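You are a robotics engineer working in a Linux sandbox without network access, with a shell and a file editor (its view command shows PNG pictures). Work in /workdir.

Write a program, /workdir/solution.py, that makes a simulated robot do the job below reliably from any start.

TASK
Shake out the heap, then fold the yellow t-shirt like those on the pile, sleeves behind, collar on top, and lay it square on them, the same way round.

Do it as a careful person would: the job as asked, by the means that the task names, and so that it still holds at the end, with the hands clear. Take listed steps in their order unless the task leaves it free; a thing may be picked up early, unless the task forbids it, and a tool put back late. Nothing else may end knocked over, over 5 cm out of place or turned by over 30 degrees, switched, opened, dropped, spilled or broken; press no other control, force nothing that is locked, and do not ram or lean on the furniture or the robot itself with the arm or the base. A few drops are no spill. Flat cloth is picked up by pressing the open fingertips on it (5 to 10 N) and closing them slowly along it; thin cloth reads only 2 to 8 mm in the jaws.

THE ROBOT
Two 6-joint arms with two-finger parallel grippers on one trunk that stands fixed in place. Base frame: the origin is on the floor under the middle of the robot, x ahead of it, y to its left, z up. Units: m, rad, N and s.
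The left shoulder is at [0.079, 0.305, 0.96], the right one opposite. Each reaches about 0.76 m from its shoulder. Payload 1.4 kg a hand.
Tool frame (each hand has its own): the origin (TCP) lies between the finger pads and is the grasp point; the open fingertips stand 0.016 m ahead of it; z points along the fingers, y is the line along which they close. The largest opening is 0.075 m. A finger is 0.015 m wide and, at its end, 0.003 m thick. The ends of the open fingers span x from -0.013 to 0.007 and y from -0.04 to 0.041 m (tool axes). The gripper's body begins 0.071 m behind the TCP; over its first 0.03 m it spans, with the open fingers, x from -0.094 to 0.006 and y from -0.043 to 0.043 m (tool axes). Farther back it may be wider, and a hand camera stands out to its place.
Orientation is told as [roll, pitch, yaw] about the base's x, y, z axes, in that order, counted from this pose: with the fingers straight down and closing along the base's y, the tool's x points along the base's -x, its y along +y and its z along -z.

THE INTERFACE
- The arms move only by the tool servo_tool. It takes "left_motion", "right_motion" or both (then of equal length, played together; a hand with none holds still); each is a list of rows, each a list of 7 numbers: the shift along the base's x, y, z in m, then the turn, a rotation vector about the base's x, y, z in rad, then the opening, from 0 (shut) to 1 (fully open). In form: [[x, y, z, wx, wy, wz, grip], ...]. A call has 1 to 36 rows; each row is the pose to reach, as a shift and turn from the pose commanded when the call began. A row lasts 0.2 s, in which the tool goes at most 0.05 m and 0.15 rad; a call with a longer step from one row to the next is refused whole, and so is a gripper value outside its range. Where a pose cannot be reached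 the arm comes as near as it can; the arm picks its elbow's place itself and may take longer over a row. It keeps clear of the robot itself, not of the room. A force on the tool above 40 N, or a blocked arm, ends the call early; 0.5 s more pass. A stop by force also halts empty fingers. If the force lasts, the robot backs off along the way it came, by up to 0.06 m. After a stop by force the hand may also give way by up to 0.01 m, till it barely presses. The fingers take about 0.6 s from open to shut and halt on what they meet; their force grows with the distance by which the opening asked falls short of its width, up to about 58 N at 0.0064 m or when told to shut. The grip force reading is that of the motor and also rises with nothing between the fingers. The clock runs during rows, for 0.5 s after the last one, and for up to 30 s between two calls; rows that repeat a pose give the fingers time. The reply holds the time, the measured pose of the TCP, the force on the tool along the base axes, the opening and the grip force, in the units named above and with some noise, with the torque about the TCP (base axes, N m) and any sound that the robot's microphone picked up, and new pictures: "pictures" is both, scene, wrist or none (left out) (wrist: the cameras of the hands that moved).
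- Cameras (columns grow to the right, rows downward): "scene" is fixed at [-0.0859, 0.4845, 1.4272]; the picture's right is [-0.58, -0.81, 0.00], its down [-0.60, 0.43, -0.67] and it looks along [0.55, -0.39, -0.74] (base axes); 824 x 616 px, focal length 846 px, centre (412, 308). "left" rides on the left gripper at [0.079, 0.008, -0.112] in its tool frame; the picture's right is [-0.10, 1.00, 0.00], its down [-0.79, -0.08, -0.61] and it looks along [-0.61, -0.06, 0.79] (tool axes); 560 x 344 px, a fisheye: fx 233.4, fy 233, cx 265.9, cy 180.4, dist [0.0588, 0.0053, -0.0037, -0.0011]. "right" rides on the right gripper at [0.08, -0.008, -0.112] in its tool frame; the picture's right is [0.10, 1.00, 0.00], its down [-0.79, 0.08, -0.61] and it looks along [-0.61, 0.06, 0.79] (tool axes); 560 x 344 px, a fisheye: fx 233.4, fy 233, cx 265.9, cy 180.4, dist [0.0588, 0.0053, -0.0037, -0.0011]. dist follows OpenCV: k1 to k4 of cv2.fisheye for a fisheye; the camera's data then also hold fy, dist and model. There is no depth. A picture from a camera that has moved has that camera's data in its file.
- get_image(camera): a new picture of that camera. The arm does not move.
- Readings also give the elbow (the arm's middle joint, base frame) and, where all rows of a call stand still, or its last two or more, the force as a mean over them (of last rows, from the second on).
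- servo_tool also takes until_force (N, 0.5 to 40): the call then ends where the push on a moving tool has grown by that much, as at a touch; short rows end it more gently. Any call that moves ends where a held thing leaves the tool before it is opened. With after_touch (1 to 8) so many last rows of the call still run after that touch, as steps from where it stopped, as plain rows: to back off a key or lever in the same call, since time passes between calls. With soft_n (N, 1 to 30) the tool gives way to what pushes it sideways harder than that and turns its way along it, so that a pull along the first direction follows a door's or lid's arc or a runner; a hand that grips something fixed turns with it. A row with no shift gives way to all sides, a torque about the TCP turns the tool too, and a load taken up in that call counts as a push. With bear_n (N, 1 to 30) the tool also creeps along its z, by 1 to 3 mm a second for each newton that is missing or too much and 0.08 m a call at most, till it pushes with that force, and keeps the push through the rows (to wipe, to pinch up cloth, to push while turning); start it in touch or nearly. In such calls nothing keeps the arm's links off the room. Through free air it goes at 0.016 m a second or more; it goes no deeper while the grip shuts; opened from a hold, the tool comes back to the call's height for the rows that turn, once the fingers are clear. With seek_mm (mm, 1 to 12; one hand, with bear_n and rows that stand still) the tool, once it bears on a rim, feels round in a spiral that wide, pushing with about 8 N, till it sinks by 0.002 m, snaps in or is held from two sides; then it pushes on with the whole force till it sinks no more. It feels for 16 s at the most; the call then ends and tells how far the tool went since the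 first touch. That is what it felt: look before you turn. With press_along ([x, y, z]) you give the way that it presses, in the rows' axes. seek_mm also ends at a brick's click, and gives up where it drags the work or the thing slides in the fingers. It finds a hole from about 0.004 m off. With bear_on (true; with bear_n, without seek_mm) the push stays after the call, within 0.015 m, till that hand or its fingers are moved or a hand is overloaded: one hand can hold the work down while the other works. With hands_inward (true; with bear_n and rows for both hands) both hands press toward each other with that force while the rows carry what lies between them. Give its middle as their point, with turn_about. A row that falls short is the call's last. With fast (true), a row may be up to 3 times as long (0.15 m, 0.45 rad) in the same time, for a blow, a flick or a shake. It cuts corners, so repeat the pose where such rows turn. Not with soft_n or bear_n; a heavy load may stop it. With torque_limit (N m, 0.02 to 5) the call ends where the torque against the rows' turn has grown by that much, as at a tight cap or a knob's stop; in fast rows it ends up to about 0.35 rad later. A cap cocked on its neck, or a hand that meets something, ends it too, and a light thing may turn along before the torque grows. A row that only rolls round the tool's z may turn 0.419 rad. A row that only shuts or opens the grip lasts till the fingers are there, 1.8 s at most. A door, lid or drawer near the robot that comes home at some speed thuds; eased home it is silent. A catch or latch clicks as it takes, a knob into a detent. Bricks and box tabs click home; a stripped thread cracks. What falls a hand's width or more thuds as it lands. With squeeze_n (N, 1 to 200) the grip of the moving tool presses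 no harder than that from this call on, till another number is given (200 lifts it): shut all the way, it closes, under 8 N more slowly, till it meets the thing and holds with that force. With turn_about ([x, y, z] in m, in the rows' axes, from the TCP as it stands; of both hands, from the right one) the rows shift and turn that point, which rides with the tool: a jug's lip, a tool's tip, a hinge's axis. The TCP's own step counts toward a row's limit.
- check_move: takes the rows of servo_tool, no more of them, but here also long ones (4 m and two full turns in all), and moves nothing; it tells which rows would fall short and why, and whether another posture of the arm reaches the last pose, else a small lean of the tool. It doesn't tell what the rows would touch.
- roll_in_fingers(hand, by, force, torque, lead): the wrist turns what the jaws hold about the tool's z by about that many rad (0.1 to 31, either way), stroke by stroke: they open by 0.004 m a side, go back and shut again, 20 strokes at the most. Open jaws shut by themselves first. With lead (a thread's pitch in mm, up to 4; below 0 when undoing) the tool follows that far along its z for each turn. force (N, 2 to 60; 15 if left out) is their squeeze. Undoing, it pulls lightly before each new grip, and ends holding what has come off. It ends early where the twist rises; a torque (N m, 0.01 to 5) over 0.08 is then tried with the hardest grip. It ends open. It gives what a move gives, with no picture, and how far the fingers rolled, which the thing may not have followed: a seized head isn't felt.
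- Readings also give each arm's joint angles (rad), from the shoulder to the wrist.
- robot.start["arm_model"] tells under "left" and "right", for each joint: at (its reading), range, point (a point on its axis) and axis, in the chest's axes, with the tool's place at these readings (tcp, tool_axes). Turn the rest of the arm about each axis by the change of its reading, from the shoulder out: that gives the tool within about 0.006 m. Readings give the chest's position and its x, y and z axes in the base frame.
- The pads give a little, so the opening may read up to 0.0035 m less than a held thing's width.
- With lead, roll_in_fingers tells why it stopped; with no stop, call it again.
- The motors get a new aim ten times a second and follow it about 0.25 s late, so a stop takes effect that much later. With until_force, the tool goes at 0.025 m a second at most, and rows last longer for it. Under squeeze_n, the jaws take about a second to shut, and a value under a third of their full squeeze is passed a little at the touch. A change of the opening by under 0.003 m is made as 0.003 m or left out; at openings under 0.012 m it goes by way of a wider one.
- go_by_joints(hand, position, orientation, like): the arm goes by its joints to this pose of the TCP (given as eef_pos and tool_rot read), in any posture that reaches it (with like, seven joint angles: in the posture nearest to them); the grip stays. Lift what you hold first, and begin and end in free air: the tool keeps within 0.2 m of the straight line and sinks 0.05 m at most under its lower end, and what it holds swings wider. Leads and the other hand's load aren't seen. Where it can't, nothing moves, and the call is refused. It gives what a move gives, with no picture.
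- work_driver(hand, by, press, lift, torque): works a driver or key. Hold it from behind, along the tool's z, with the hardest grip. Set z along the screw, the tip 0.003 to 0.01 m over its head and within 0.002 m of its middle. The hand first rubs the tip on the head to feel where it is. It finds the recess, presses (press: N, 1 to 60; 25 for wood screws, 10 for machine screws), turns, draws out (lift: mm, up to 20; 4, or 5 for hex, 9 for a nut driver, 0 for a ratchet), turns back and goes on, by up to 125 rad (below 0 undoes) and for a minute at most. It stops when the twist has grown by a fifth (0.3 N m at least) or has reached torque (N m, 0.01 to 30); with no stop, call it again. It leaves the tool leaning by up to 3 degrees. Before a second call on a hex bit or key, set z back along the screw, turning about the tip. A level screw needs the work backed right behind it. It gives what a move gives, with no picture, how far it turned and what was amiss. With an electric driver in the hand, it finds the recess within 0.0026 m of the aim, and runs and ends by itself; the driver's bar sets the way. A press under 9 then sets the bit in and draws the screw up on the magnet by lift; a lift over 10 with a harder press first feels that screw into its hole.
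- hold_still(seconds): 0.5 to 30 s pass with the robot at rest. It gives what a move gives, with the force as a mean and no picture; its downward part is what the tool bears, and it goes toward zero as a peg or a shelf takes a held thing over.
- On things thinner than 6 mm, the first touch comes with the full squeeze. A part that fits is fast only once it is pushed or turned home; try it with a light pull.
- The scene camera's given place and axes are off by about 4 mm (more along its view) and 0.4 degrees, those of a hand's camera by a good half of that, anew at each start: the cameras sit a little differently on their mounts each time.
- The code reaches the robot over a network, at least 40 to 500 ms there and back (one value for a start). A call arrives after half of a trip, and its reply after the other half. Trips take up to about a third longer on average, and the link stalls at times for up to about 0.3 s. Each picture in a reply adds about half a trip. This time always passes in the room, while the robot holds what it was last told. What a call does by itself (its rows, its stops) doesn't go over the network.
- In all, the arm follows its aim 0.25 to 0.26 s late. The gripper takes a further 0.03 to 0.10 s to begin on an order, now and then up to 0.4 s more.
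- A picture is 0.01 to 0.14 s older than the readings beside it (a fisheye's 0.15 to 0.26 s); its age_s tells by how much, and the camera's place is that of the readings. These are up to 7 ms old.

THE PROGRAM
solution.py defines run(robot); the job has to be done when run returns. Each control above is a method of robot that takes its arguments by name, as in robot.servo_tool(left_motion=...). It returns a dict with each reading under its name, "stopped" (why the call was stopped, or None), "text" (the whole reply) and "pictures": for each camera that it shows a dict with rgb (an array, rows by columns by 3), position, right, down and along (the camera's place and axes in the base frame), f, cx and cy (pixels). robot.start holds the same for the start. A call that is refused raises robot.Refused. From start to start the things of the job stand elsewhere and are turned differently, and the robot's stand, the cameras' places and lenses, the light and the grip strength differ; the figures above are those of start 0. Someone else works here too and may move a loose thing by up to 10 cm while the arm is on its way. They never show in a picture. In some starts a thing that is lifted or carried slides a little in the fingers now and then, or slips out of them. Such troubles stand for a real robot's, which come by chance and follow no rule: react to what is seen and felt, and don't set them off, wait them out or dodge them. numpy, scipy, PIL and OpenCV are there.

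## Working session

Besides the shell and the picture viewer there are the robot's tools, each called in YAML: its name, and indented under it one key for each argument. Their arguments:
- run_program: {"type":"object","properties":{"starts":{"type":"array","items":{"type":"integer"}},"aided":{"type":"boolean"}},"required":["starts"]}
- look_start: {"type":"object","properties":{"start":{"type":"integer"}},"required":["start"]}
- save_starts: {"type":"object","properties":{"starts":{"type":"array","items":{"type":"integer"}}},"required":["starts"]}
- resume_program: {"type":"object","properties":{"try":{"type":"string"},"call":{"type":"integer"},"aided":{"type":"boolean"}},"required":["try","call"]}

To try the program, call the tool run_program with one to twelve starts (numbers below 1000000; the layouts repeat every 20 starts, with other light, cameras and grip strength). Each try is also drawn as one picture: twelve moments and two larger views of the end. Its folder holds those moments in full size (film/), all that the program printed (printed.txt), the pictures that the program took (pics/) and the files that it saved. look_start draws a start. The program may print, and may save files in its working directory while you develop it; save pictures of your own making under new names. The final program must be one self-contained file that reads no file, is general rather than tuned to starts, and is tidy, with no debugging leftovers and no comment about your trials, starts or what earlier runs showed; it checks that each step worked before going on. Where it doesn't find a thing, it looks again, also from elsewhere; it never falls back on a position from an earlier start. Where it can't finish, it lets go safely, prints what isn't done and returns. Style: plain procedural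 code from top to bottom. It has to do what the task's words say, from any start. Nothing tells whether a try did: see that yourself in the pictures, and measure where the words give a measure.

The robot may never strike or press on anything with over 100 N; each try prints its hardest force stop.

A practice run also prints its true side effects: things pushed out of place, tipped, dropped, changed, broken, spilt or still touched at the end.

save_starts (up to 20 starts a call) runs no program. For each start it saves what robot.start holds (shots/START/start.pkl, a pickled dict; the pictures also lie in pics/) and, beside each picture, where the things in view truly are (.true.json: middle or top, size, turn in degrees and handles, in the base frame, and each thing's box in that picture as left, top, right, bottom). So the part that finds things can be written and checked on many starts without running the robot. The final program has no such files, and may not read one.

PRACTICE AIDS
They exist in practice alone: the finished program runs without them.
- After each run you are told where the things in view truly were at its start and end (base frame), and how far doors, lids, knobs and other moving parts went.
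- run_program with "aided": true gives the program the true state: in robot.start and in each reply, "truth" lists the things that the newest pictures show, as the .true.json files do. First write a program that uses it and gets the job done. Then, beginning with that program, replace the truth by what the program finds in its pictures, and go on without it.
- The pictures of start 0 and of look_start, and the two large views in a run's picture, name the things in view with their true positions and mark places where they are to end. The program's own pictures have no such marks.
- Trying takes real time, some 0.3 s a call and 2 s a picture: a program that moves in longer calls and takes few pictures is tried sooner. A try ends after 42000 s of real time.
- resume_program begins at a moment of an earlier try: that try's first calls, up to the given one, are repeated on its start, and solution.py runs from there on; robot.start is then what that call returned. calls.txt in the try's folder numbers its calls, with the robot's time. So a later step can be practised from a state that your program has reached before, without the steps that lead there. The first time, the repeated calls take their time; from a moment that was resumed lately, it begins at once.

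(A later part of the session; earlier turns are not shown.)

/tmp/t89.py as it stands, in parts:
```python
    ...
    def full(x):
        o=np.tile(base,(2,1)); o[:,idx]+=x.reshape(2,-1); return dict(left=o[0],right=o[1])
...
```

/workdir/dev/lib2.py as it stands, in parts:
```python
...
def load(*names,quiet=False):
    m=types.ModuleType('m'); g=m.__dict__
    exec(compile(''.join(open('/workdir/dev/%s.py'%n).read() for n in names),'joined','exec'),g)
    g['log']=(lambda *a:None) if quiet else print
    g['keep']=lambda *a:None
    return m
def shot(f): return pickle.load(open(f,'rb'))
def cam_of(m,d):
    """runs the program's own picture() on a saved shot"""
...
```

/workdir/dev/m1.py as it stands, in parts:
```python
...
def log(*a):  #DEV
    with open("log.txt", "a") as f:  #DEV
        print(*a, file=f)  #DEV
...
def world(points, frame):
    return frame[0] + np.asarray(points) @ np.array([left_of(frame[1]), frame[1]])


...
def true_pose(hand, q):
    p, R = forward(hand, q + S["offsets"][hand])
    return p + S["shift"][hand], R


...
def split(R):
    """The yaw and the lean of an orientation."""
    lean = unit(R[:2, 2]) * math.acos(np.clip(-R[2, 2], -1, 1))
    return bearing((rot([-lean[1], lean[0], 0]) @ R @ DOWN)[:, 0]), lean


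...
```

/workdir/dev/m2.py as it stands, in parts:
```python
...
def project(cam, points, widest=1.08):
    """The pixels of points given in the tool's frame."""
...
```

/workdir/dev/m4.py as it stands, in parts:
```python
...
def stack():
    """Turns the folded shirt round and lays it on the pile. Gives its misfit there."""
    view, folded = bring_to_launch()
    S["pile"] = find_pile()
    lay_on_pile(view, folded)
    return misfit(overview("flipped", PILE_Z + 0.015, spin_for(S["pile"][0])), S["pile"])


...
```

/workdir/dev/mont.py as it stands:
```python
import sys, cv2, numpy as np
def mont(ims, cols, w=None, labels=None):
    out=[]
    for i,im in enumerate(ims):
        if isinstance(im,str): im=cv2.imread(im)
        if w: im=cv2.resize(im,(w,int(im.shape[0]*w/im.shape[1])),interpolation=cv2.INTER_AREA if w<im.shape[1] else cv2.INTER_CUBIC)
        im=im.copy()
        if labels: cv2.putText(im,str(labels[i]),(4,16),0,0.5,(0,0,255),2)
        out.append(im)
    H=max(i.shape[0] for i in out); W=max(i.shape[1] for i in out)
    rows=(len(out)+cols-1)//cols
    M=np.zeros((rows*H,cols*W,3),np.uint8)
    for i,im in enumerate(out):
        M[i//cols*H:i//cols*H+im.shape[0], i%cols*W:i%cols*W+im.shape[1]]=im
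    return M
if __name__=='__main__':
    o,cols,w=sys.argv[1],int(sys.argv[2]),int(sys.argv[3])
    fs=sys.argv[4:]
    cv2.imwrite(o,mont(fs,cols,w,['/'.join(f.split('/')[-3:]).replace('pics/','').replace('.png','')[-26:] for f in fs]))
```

View /workdir/view/a.png

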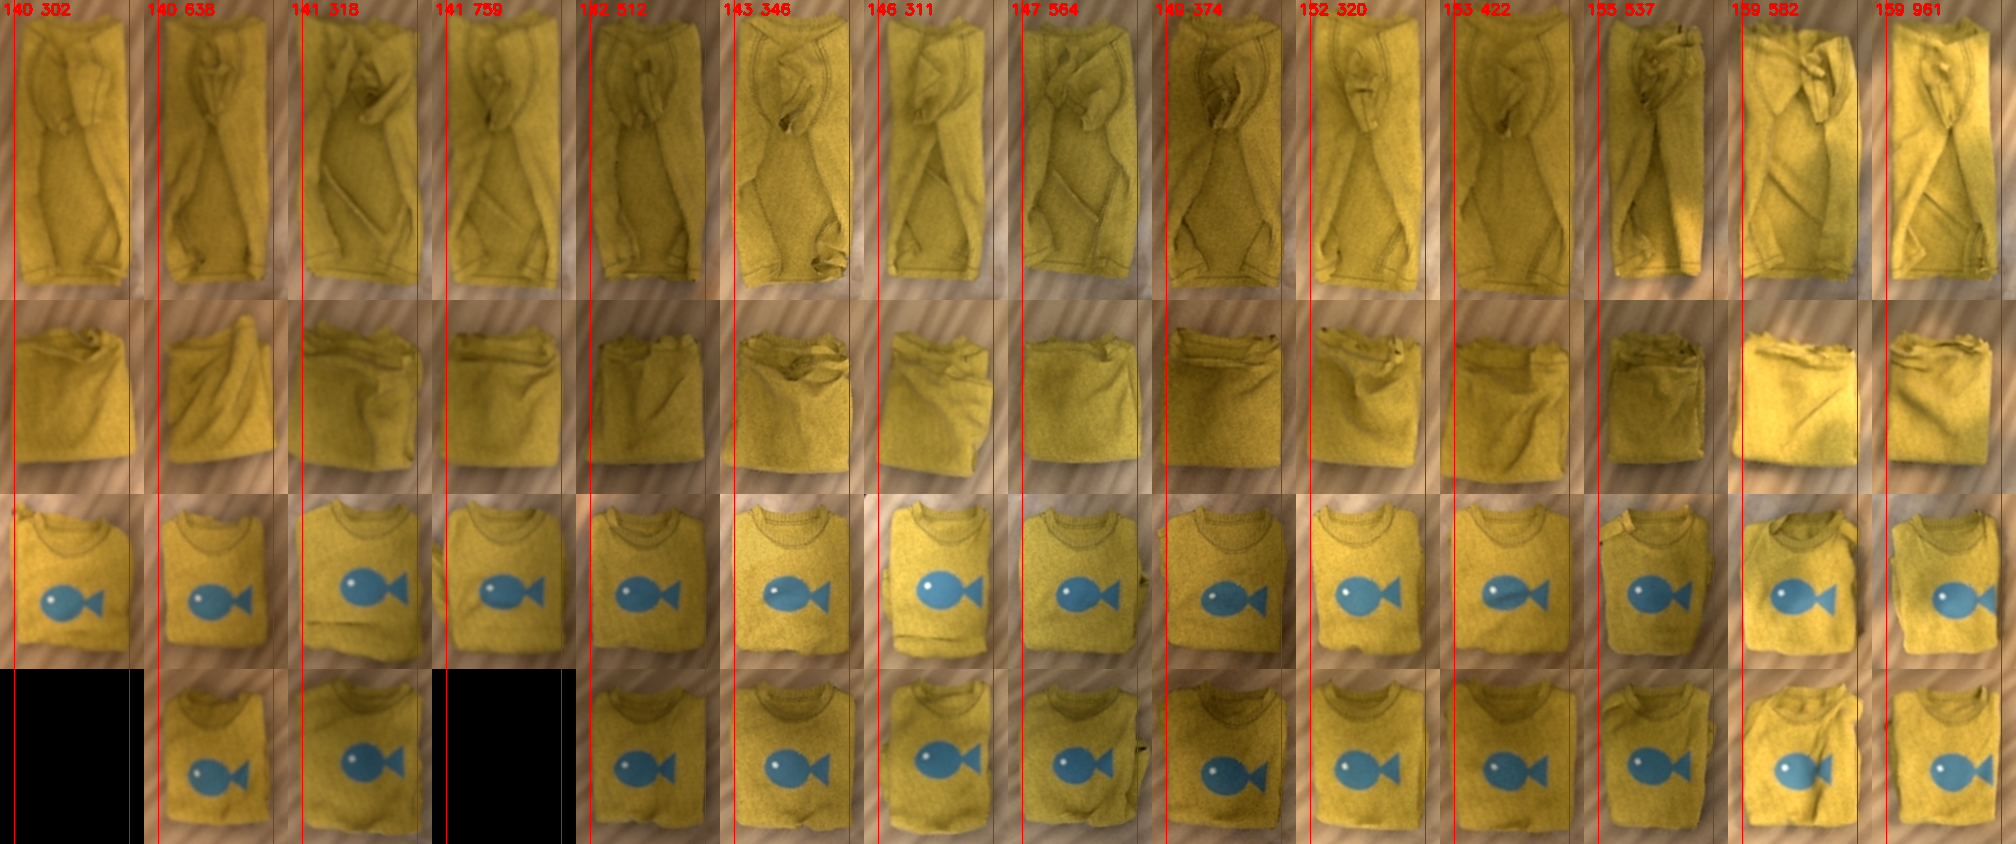

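```bash
cd /workdir; cat > /tmp/t105.py <<'E'
import sys,re; sys.path.insert(0,'/workdir/dev')
from lib2 import *
m=load('m1','m2',quiet=True); ims=[];names=[]; rec=[]
for d in sorted(glob.glob('runs/04[238]_*')+glob.glob('runs/050_*')):
    L=open(d+'/log.txt').read().split('\n'); cur=None; hs=sorted(glob.glob(d+'/shot_*_left_half.pkl')); k=0
    for l in L:
        if l.startswith('LENGTH'): cur=dict(run=d.split('start')[1],far=float(l.split()[2]),b={},n=0,op={})
        if not cur: continue
        if l.startswith('PINCH'): cur['b'][l.split()[1]]=float(l.split()[-1])-0.018
        if l.startswith('EMPTY'):
            for h in re.findall('left|right',l): cur['b'][h]+=(0.009,0.013,0)[cur['n']]
            cur['n']+=1
        g=re.match(r'  t=[\d.]+ \(\d+s\) (left|right).* open ([\d.]+)',l)
        if g and float(g[2])<0.02 and g[1] not in cur['op'] and cur['b'] and float(g[2])>0.0019: cur['op'][g[1]]=float(g[2])
        if l.startswith('TROUBLE'): cur=None
        if l.startswith('HALF'): cur['shot']=hs[k]; k+=1; rec.append(cur); cur=None
rec.sort(key=lambda c:c['b']['right']-c['b']['left']+0.01*c['b']['right'])
for c in rec:
    d=shot(c['shot']); cam=cam_of(m,d); fr=d['frame']; s=0.0014
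    W=m.world(np.stack(np.meshgrid(np.arange(0.13,-0.13,-s),np.arange(0.45,0.12,-s)),-1),fr); p,R=m.true_pose('left',cam['joints'])
    pix=m.project(cam,(np.dstack([W,np.full(W.shape[:2],0.755)])-p)@R).astype(np.float32)
    ims.append(np.ascontiguousarray(cv2.remap(cam['rgb'],pix[...,0],pix[...,1],cv2.INTER_CUBIC)[...,::-1])); names.append('%s %.0f/%.0f o%.0f/%.0f'%(c['run'],c['b']['left']*1e3,c['b']['right']*1e3,c['op'].get('left',0)*1e3,c['op'].get('right',0)*1e3))
cv2.imwrite('view/a.png',mont(ims,10,None,names))
E
python /tmp/t105.py; grep -h -A1 'MOVE sleeve\|MOVE corner\|MOVE tuck' runs/050_*/log.txt runs/048_*/log.txt | grep PINCH | awk '{print $NF}' | sort | uniq -c;  grep -h -A1 'MOVE lay' runs/050_*/log.txt | grep PINCH | awk '{print $NF}' | sort | uniq -c
```

```text
     98 0.040
     10 0.070
```

View /workdir/view/a.png

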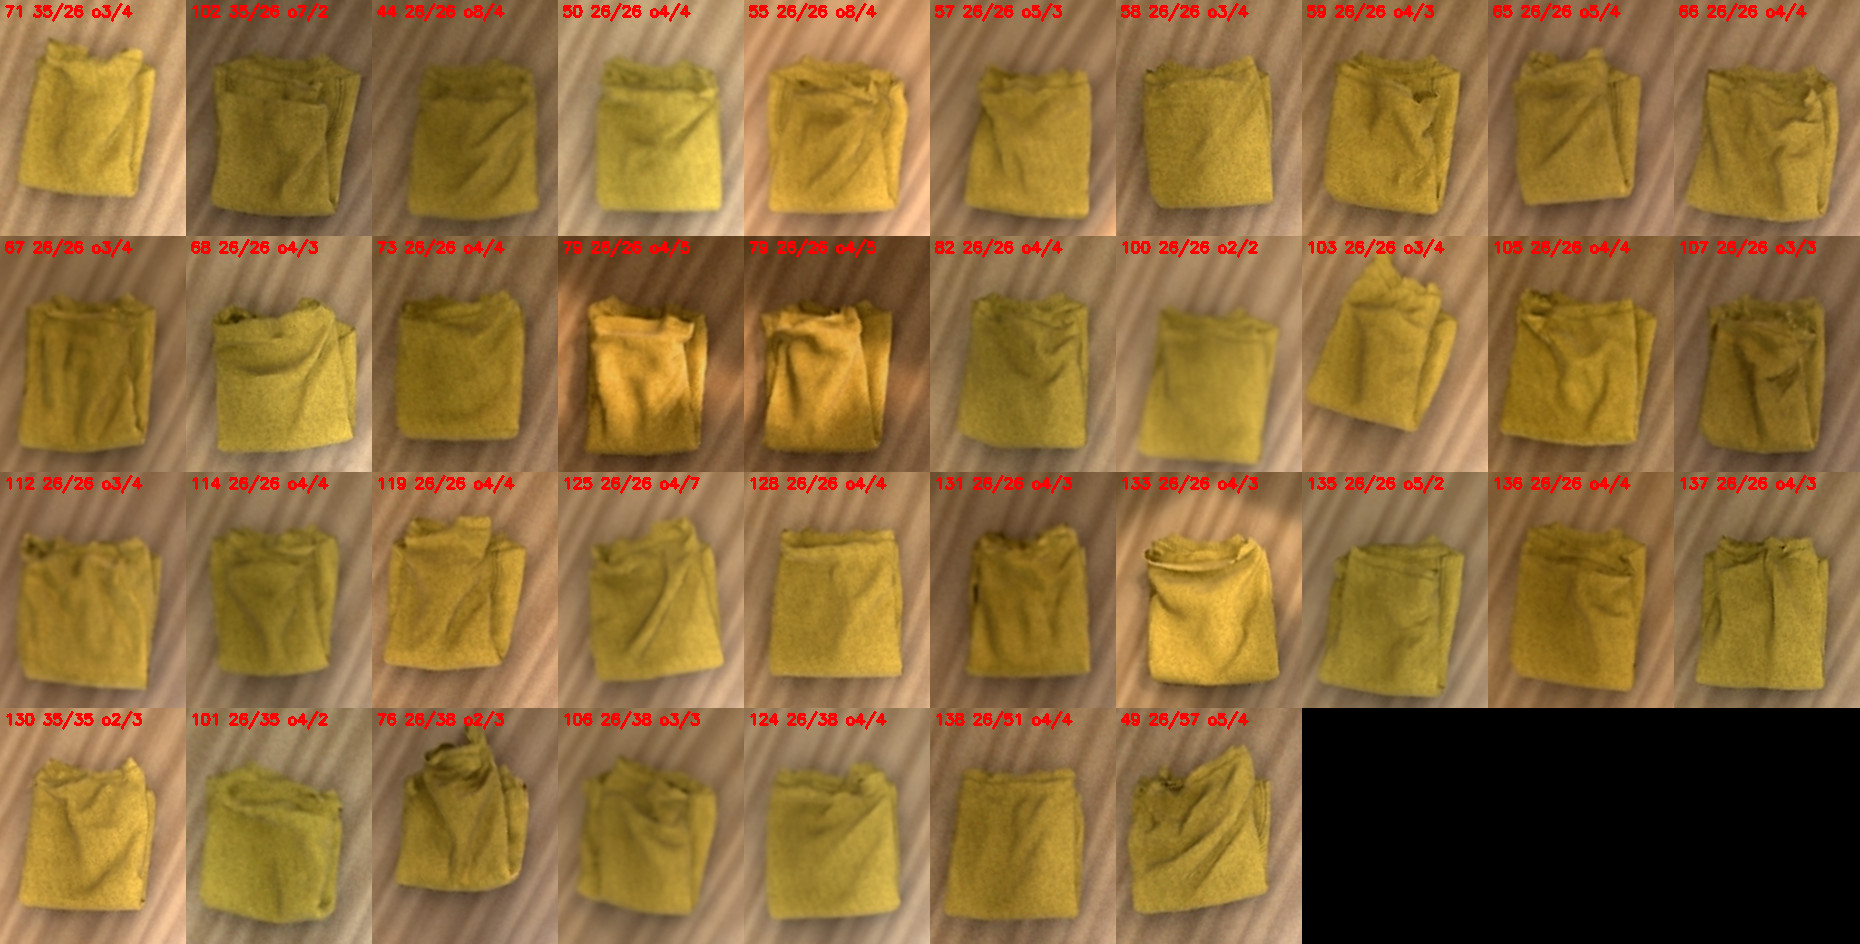

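```bash
cd /workdir; grep -n "def tolerance" -A 12 dev/m4.py; grep -n "TIME_LIMIT" dev/m*.py; wc -l solution.py; cat dev/final_build.py
```

```text
479:def tolerance():
480-    """The misfit from which it is better to begin again. It grows as the time for that runs out."""
481-    return np.interp(TIME_LIMIT - S["reply"]["t"], [100, 200, 350, 600], [3, 1.5, 1.15, 0.95])
482-
483-
484-def bring_to_launch():
485-    """Checks the fold from the front and turns the shirt round. Gives a view of it and its frame."""
486-    collar, spin = np.pi - 0.3, 0.0
487-    for _ in range(4):
488-        view = overview("flipped", TABLE_Z + 0.015, spin)
489-        folded = find_folded(view, "yellow", collar + np.arange(-1, 1.01, 0.1))
490-        if not folded:
491-            raise Trouble("the folded shirt does not show its front")
dev/m1.py:69:TIME_LIMIT = 520
dev/m4.py:187:    while S["reply"]["t"] < TIME_LIMIT:
dev/m4.py:481:    return np.interp(TIME_LIMIT - S["reply"]["t"], [100, 200, 350, 600], [3, 1.5, 1.15, 0.95])
dev/m4.py:519:    while S["reply"]["t"] < TIME_LIMIT:
1385 solution.py
import re,sys
s=''.join(open('/workdir/dev/%s.py'%n).read()+'\n\n' for n in ('m1','m2','m3','m4'))
s='\n'.join(l for l in s.split('\n') if not l.rstrip().endswith('#DEV'))
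for a,b in (('def picture(hand, tag=""):','def picture(hand):'),('picture(h, "hover")','picture(h)'),('def look(spin, tag=""):','def look(spin):'),
            ('picture("left", tag)','picture("left")'),('look(spin, "pile")','look(spin)'),('def overview(tag, z','def overview(z'),
            (', tag if not cams else "more")',')'),('overview("after_%s" % last, ','overview('),('overview("side")','overview()'),
            ('TIME_LIMIT = 520','TIME_LIMIT = %s'%sys.argv[1])):
    assert a in s,a
    s=s.replace(a,b)
s=re.sub(r'overview\("\w+", ','overview(',s)
s=re.sub(r'\n{4,}','\n\n\n',s).rstrip()+'\n'
assert not re.search(r'\b(tag|log\(|snap|keep\(|pickle|time\.|DEV)',s.replace('np.log(','')),re.search(r'\b(tag|log\(|snap|keep\(|pickle|time\.|DEV)',s.replace('np.log(',''))
open('/workdir/solution.py','w').write(s)
```

```bash
cd /workdir; grep -n "time\." dev/m*.py | head; ls runs | tail -14; head -c 1500 runs/050_start137/printed.txt; echo; sed -n 470,575p dev/m4.py
```

```text
dev/m1.py:319:        t0 = time.time()  #DEV
dev/m1.py:326:            log("  t=%.1f (%.0fs)" % (r["t"], time.time() - t0), h, "to", p, "y%.1f" % split(R)[0], np.round(split(R)[1], 1), "err", m[0] - p, rotvec(m[1] @ R.T), "F", r[h + "_force"], "open", r[h + "_opening"], r["stopped"] or "", [v for k, v in r.items() if k.startswith(h + " hand")] or "", r.get("sound", ""))  #DEV
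050_start137
050_start138
051_start140
051_start141
051_start142
051_start143
051_start146
051_start147
051_start149
051_start152
051_start153
051_start154
051_start155
051_start159

    folded = find_folded(view, "yellow", bearing(pile[1]) + np.arange(-0.5, 0.51, 0.1))
    if not folded:
        return np.inf
    edges = np.mean(reaches(view, pile), 0) - PILE_EDGES
    turn = wrap(bearing(folded[1]) - bearing(pile[1]))
    log("FINAL edges", edges, "turn %.2f" % turn)  #DEV
    return np.abs([untidiness(view, folded), *edges / 0.022, turn / 0.15]).max()


def tolerance():
    """The misfit from which it is better to begin again. It grows as the time for that runs out."""
    return np.interp(TIME_LIMIT - S["reply"]["t"], [100, 200, 350, 600], [3, 1.5, 1.15, 0.95])


def bring_to_launch():
    """Checks the fold from the front and turns the shirt round. Gives a view of it and its frame."""
    collar, spin = np.pi - 0.3, 0.0
    for _ in range(4):
        view = overview("flipped", TABLE_Z + 0.015, spin)
        folded = find_folded(view, "yellow", collar + np.arange(-1, 1.01, 0.1))
        if not folded:
            raise Trouble("the folded shirt does not show its front")
        if untidiness(view, folded) > 1.3 * tolerance():
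            raise Trouble("the fold is not neat enough")
        if folded[1] @ LAUNCH[1] > 0.85 and norm(local(folded[0], LAUNCH) - [0, 0.09]) < 0.08:
            return view, folded
        try:
            turn_round(view, folded)
        except Trouble as trouble:
            print("While turning the shirt round:", trouble)
            log("TROUBLE", trouble)  #DEV
            let_go()
        collar, spin = split(measured("left")[1])[0] - np.pi / 2, 0.6
    raise Trouble("the folded shirt would not turn round")


def stack():
    """Turns the folded shirt round and lays it on the pile. Gives its misfit there."""
    view, folded = bring_to_launch()
    S["pile"] = find_pile()
    lay_on_pile(view, folded)
    return misfit(overview("flipped", PILE_Z + 0.015, spin_for(S["pile"][0])), S["pile"])


def run(robot):
    S.update(robot=robot, reply=robot.start, grip={h: 1.0 for h in HANDS}, pile=None, sights=[],
             offsets={h: np.zeros(6) for h in HANDS}, shift={h: np.zeros(3) for h in HANDS})
    S["home"] = inverse("left", *reading("left"))
    S["origin"] = {h: measured(h) for h in HANDS}
    while S["reply"]["t"] < TIME_LIMIT:
        try:
            view, frame = shake_out()
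            for side in (1, -1):
                view, frame = fold_side(view, frame, side)
            turn_face_up(*fold_in_half(view, frame))
            worst = stack()
            log("MISFIT %.2f" % worst)  #DEV
            print("The shirt lies folded on the pile." if worst < 0.95 else "The shirt is on the pile, but not neatly enough.")
            if worst < tolerance():
                return
        except (Trouble, ValueError) as trouble:
            print("A step failed:", trouble)
            log("TROUBLE", trouble)  #DEV
            let_go()
        except Exception as e:  #DEV
            import traceback  #DEV
            log(traceback.format_exc())  #DEV
            print(repr(e))  #DEV
            return  #DEV
    print("The shirt is not folded and stacked.")
```

```bash
cd /workdir; for r in runs/051_*; do echo "== $r: $(tail -1 $r/calls.txt | cut -c1-60)"; cat $r/printed.txt | cut -c1-200; done
```

```text
== runs/051_start140: 358 700.5 s get_image
A step failed: the fold is not neat enough
The shirt lies folded on the pile.
== runs/051_start141: 547 1072.9 s servo_tool
The shirt is on the pile, but not neatly enough.
A step failed: the fold is not neat enough
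While shaking out: the shirt's edge is out of reach
While shaking out: the shirt's edge is out of reach
While shaking out: the shirt's edge is out of reach
A step failed: the shirt would not lie flat
The shirt is not folded and stacked.
== runs/051_start142: 278 577.2 s get_image
The shirt lies folded on the pile.
== runs/051_start143: 211 411.2 s get_image
The shirt lies folded on the pile.
== runs/051_start146: 433 1055.8 s servo_tool
The shirt is on the pile, but not neatly enough.
A step failed: the shirt would not lie flat
The shirt is not folded and stacked.
== runs/051_start147: 281 635.0 s get_image
The shirt is on the pile, but not neatly enough.
== runs/051_start149: 218 436.9 s get_image
The shirt lies folded on the pile.
== runs/051_start152: 177 398.9 s get_image
The shirt lies folded on the pile.
== runs/051_start153: 234 488.5 s get_image
The shirt lies folded on the pile.
== runs/051_start154: 153 344.6 s get_image
The shirt lies folded on the pile.
== runs/051_start155: 309 601.7 s get_image
While shaking out: the shirt's edge is out of reach
While shaking out: the shirt's edge is out of reach
The shirt lies folded on the pile.
== runs/051_start159: 519 1025.6 s get_image
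While shaking out: a move was stopped: stopped in row 1 (left hand): the force on the tool passed its limit at 43 N (the readings are from after the stop); the commanded pose is now the measured one
The shirt is on the pile, but not neatly enough.
While shaking out: the fingers got no hold on the shirt
The shirt is on the pile, but not neatly enough.
```

```bash
cd /workdir; ls runs/050_start137 | head -20; ls -la --time-style=full-iso runs/051_start154 | head; grep -h "s)" runs/050_start137/*log* 2>/dev/null | sed -n '1,12p' | cut -c1-90; sed -n 1,110p solution.py
```

```text
calls.txt
film
film.png
log.txt
pics
printed.txt
shot_001_004_left_after_heap.pkl
shot_002_009_left_hover.pkl
shot_003_020_scene_hang.pkl
shot_004_031_left_after_tip.pkl
shot_005_036_left_hover.pkl
shot_006_047_scene_hang.pkl
shot_007_058_left_after_tip.pkl
shot_008_063_left_hover.pkl
shot_009_063_right_hover.pkl
shot_010_074_scene_hang.pkl
shot_011_085_left_after_pair.pkl
shot_012_087_left_more.pkl
shot_013_089_left_more.pkl
shot_014_096_left_hover.pkl
total 1308
drwxr-xr-x   4 agent agent    4096 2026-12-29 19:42:02.993769256 +0000 .
drwxr-xr-x 194 agent agent    4096 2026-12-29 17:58:41.834047743 +0000 ..
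-rw-r--r--   1 agent agent    3333 1970-01-01 00:00:00.000000000 +0000 calls.txt
drwxr-xr-x   2 agent agent    4096 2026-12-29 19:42:02.965769257 +0000 film
-rw-r--r--   1 agent agent 1241818 1970-01-01 00:00:00.000000000 +0000 film.png
drwxr-xr-x   2 agent agent    4096 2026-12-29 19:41:18.537584123 +0000 pics
-rw-r--r--   1 agent agent      35 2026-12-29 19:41:19.153771225 +0000 printed.txt
-rw-r--r--   1 agent agent   65796 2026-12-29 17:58:37.979048381 +0000 solution.py
  t=4.0 (9s) left to [0.407 0.204 1.251] y1.7 [ 0.8 -0.2] err [-0.    -0.001  0.002] [ 0.0
  t=4.0 (9s) right to [ 0.38 -0.23  0.98] y0.3 [0. 0.] err [-0.001 -0.002 -0.   ] [-0.008 
  t=9.8 (11s) left to [0.395 0.398 0.816] y-1.1 [-0.1 -0. ] err [-0.  0.  0.] [-0.004 -0.0
  t=11.6 (45s) left to [0.399 0.422 0.753] y-1.1 [-0.1 -0. ] err [-0.001  0.     0.003] [ 
  t=13.2 (83s) left to [0.376 0.411 0.753] y-1.1 [-0.1 -0. ] err [0.003 0.005 0.004] [ 0.0
  t=15.3 (89s) left to [0.395 0.489 1.049] y-0.6 [0.4 0.5] err [ 0.002 -0.001 -0.005] [-0.
  t=17.5 (74s) left to [0.42 0.6  1.34] y0.0 [1. 1.] err [-0.002  0.001 -0.   ] [-0.003  0
  t=20.4 (83s) left to [0.42 0.6  1.34] y0.0 [1. 1.] err [0.002 0.001 0.002] [-0.003 -0.01
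  t=23.1 (76s) left to [0.42  0.371 1.045] y0.0 [0.5 0.7] err [-0.001 -0.001  0.002] [-0.0
  t=25.6 (92s) left to [0.42  0.07  0.782] y0.0 [0.  0.4] err [0.002 0.001 0.001] [ 0.008 
  t=27.9 (48s) left to [0.421 0.038 0.901] y-0.0 [0.3 0.3] err [-0.003 -0.001 -0.003] [-0.
  t=31.9 (9s) left to [0.407 0.203 1.249] y1.7 [ 0.8 -0.2] err [0.001 0.001 0.002] [ 0.005
"""Shakes out the yellow t-shirt, folds it and lays it on the pile.

The shirt is lifted, shaken and laid out until it lies flat on its front. Both sides are folded
onto its back and the hem onto the shoulders. It is then turned over, turned round and lifted
onto the pile.
"""
import contextlib
import itertools
import math

import cv2
import numpy as np
from scipy.ndimage import gaussian_filter1d, maximum_filter1d
from scipy.optimize import least_squares
from scipy.spatial.transform import Rotation

# The arms: where they stand, their joints' ranges, how far the wrist may read off, and the posture for looking
HANDS = ("left", "right")
BASE = {"left": np.array([0.06, 0.3, 0.96]), "right": np.array([0.06, -0.3, 0.96])}
BEAM = (np.array([-0.166, -0.435, 0.8]), np.array([0.166, 0.435, 0.86]))
LOW = np.array([-2.5, -1.5, 0.06, -1.51, -1.5, -2.03])
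HIGH = np.array([2.5, 2.03, 3.03, 1.51, 1.5, 2.03])
WRIST_PLAY = np.array([0.05, 0.02, 0.035])
LOOKOUT = np.array([-0.12, -0.04, 1.02, 1.38, -0.07, -1.88])
UP = np.array([0.0, 0.0, 1.0])
DOWN = np.diag([-1.0, 1.0, -1.0])
LEANS = sorted(itertools.product(np.arange(-2, 2, 0.08), repeat=2), key=np.linalg.norm)[:1400]

# The gripper in its own axes: balls and points that enclose it, and the parts that its camera sees
TOOL = np.array([0.044, 0.0, 0.1663])
WIDEST = 0.075
SHELL = np.array([[x, side * y, z, radius] for side in (1, -1) for x, y, z, radius in (
    (0.005, 0.02, 0.01, 0.002), (0.004, 0.03, -0.043, 0.005), (-0.039, 0.018, -0.034, 0.015), (0.091, 0, -0.119, 0.01),
    (-0.004, 0.035, -0.065, 0.01), (-0.076, 0.025, -0.067, 0.023), (-0.049, 0, -0.144, 0.026))])
TIPS = np.array([[0.007, 0, 0.016], [-0.013, 0, 0.016]])
HULL = np.array([[x, y, -0.071] for x in (-0.094, 0.006) for y in (-0.055, 0, 0.055)]
                + [[x, y, -0.035] for x in (-0.045, 0.007) for y in (-0.05, 0, 0.05)]
                + [[x, y, z] for x in (0.062, 0.1) for y in (-0.022, 0.022) for z in (-0.095, -0.13)])
FINGER = np.array([[0.008, -0.001, 0.018], [0.008, 0.005, 0.018], [-0.014, -0.001, 0.018], [-0.014, 0.005, 0.018],
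                   [0.008, -0.001, -0.065], [0.008, 0.03, -0.045], [0.008, 0.03, -0.065], [-0.07, -0.001, -0.05],
                   [-0.07, 0.03, -0.05]])
PALM = np.array([[x, y, z] for x in (0.008, -0.02, -0.09) for y in (-0.046, 0.046) for z in (-0.06, -0.085)])

# The table and the shirts
TABLE_Z = 0.74
WALL = (np.array([0.7071, -0.7071]), 0.575)
PILE_Z = 0.782
SHIRT_WIDTH, SHIRT_LENGTH = 0.31, 0.425
FOLDED_WIDTH, FOLDED_LENGTH = 0.189, 0.229
PILE_EDGES = np.array([0.0925, 0.0925, 0.115, 0.108])
PRINT_OFFSET = 0.035

# Where the arms put the shirt down between steps, and how the fingers take it
HEM_PLACE, TIPS_PLACE = np.array([0.276, 0.296]), np.array([0.6, 0.21])
RUNWAY = (np.array([0.245, 0.25]), np.array([0.946, -0.324]))
LAUNCH = (np.array([0.35, 0.46]), np.array([1.0, 0.0]))
CLOSING = ((0.5, 0.25), (0.75, 0.5), (0.9, 0.75), (1, 1), (1, 1))
BLADE_LEAN, BLADE_OFFSET = 0.56, 0.028

# The map of the table as seen from above
CELL = 0.002
CORNER = np.array([-0.25, -0.25])
GRID = np.stack(np.meshgrid(np.arange(-0.25, 0.95, CELL), np.arange(-0.25, 1.1, CELL)), -1)

# The robot's time, in seconds, after which no new round of shaking out is begun
TIME_LIMIT = 1050

# The robot, its last reply and commands, and what has been learnt about its wrist and the pile
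S = {}


class Trouble(Exception):
    """A step did not work."""


# ---------------------------------------------------------------- geometry

def rot(v):
    return cv2.Rodrigues(np.asarray(v, float))[0]


def rotvec(R):
    return Rotation.from_matrix(R).as_rotvec()


def norm(v):
    return np.linalg.norm(v, axis=-1)


def unit(v):
    return np.asarray(v, float) / (norm(v) + 1e-12)


def wrap(a):
    return (a + np.pi) % (2 * np.pi) - np.pi


def at(xy, z):
    return np.array([xy[0], xy[1], z])


def heading(a):
    return np.stack([np.cos(a), np.sin(a)], -1)


def bearing(v):
    return math.atan2(v[1], v[0])


def left_of(v):
```

```bash
cd /workdir; cat /tmp/t103.py | head -70; time python /tmp/t103.py 0.395 runs/051_* 2>&1 | tail -30
```

```text
"""measures the laid shirt with the wrist offset fitted to the white shirt's true place and the print's size"""
import sys; sys.path.insert(0,'/workdir/dev')
from lib3 import *
np.set_printoptions(precision=3,suppress=True,linewidth=200)
ims=[];names=[]; out=[]
def white(a):
    v=m.read_view([a],m.PILE_Z-0.01); pile=m.find_folded(v,'pale')
    if not pile: return None,None,None
    inside=(np.abs(m.local(m.GRID,pile))<[0.125,0.145]).all(-1)
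    v['outline'],v['patch']=m.largest((v['pale']|v['blue'])&inside)
    return pile,m.reaches(v,pile),m.print_of(v,v['pale'])[1]
for r in sys.argv[2:]:
    for a,b in stackings(pics(r)):
        zero(); pile,re0,area=white(a)
        if not pile: continue
        ws=np.array([-0.08,0,0.08,0.16]); sizes=[]
        for w in ws:
            zero((w,0,0)); p,re,_=white(a); sizes.append(re[0][0]+re[0][1]+re[0][2]+re[0][3] if p else np.nan)
        sizes=np.array(sizes); ok=~np.isnan(sizes); k=np.polyfit(ws[ok],sizes[ok],1); w=(float(sys.argv[1])-k[1])/k[0]
        zero((w,0,0)); pile,re,area=white(a); v=m.read_view([b],0.797)
        m.log=lambda *a:(out.append(' '.join(map(str,a))) if a[0].split()[0] in('FINAL','CHECK') else None); out.clear()
        bad=m.misfit(v,pile)
        print(r[-3:],'t%4d w%+.3f'%(b['t'],w),'white',re[0][:2].sum().round(3),re[0][2:].sum().round(3),'fish %.2f %.2f'%(area*1e3,m.print_of(v,v['yellow'])[1]*1e3),*out,'=> %.2f'%bad)
        s=0.001; im=rect(b,pile,0.797,0.16,-0.17,0.17,s); P=lambda q:(int((0.16-q[0])/s),int((0.17-q[1])/s))
        cv2.rectangle(im,P((0.0945,0.1145)),P((-0.0945,-0.1145)),(0,0,255),1); ims.append(im); names.append('%s t%d %.2f'%(r[-3:],b['t'],bad))
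cv2.imwrite('/workdir/view/a.png',mont(ims,5,None,names))
140 t 700 w+0.126 white 0.177 0.217 fish 2.76 2.74 FINAL edges [-0.004 -0.018  0.014 -0.017] turn -0.03 CHECK sizes [-0.022 -0.003] out [0.003 0.001 0.01  0.003] print 0.005 => 0.94
141 t 380 w+0.094 white 0.178 0.215 fish 3.18 3.26 FINAL edges [0.011 0.01  0.005 0.012] turn 0.03 CHECK sizes [0.02  0.018] out [0.008 0.002 0.007 0.001] print -0.011 => 0.89
142 t 577 w+0.020 white 0.18 0.212 fish 3.20 3.26 FINAL edges [ 0.012 -0.006  0.008 -0.005] turn -0.03 CHECK sizes [0.006 0.002] out [0.002 0.001 0.01  0.002] print 0.011 => 0.56
143 t 411 w+0.076 white 0.178 0.215 fish 3.34 3.34 FINAL edges [ 0.012 -0.004  0.005 -0.003] turn -0.01 CHECK sizes [0.008 0.002] out [0.003 0.001 0.008 0.004] print -0.002 => 0.54
146 t 386 w+0.012 white 0.177 0.215 fish 3.59 3.73 FINAL edges [ 0.009 -0.008  0.014  0.016] turn 0.11 CHECK sizes [0.001 0.026] out [0.005 0.009 0.007 0.002] print -0.004 => 1.13
147 t 635 w-0.076 white 0.18 0.215 fish 3.88 3.62 FINAL edges [ 0.013  0.014  0.017 -0.003] turn 0.00 CHECK sizes [0.027 0.014] out [0.002 0.002 0.01  0.003] print -0.000 => 1.16
149 t 436 w+0.112 white 0.178 0.215 fish 3.16 3.04 FINAL edges [-0.011  0.009  0.004 -0.007] turn -0.03 CHECK sizes [-0.001 -0.002] out [0.003 0.005 0.008 0.002] print -0.009 => 0.52
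152 t 398 w+0.117 white 0.178 0.217 fish 3.24 3.13 FINAL edges [ 0.007 -0.014  0.011 -0.008] turn 0.05 CHECK sizes [-0.008  0.003] out [0.005 0.002 0.009 0.002] print 0.008 => 0.65
153 t 488 w+0.122 white 0.18 0.215 fish 3.02 2.87 FINAL edges [ 0.013  0.005  0.003 -0.008] turn 0.06 CHECK sizes [ 0.018 -0.005] out [0.004 0.006 0.007 0.002] print 0.003 => 0.78
154 t 344 w+0.109 white 0.178 0.214 fish 3.31 3.02 FINAL edges [-0.019 -0.004  0.002 -0.017] turn 0.07 CHECK sizes [-0.021 -0.012] out [0.002 0.009 0.009 0.002] print -0.007 => 0.93
155 t 601 w-0.002 white 0.18 0.215 fish 2.84 3.07 FINAL edges [-0.002  0.005  0.009  0.002] turn -0.01 CHECK sizes [0.003 0.011] out [0.007 0.013 0.007 0.002] print -0.000 => 0.77
159 t 644 w+0.198 white 0.182 0.217 fish 3.76 0.00 => inf
159 t1025 w+0.175 white 0.182 0.215 fish 3.74 3.40 FINAL edges [-0.01  -0.005  0.024 -0.028] turn 0.02 CHECK sizes [-0.01  -0.004] out [0.007 0.004 0.009 0.002] print -0.017 => 1.29
real	0m43.287s
user	0m42.438s
sys	0m1.033s
```

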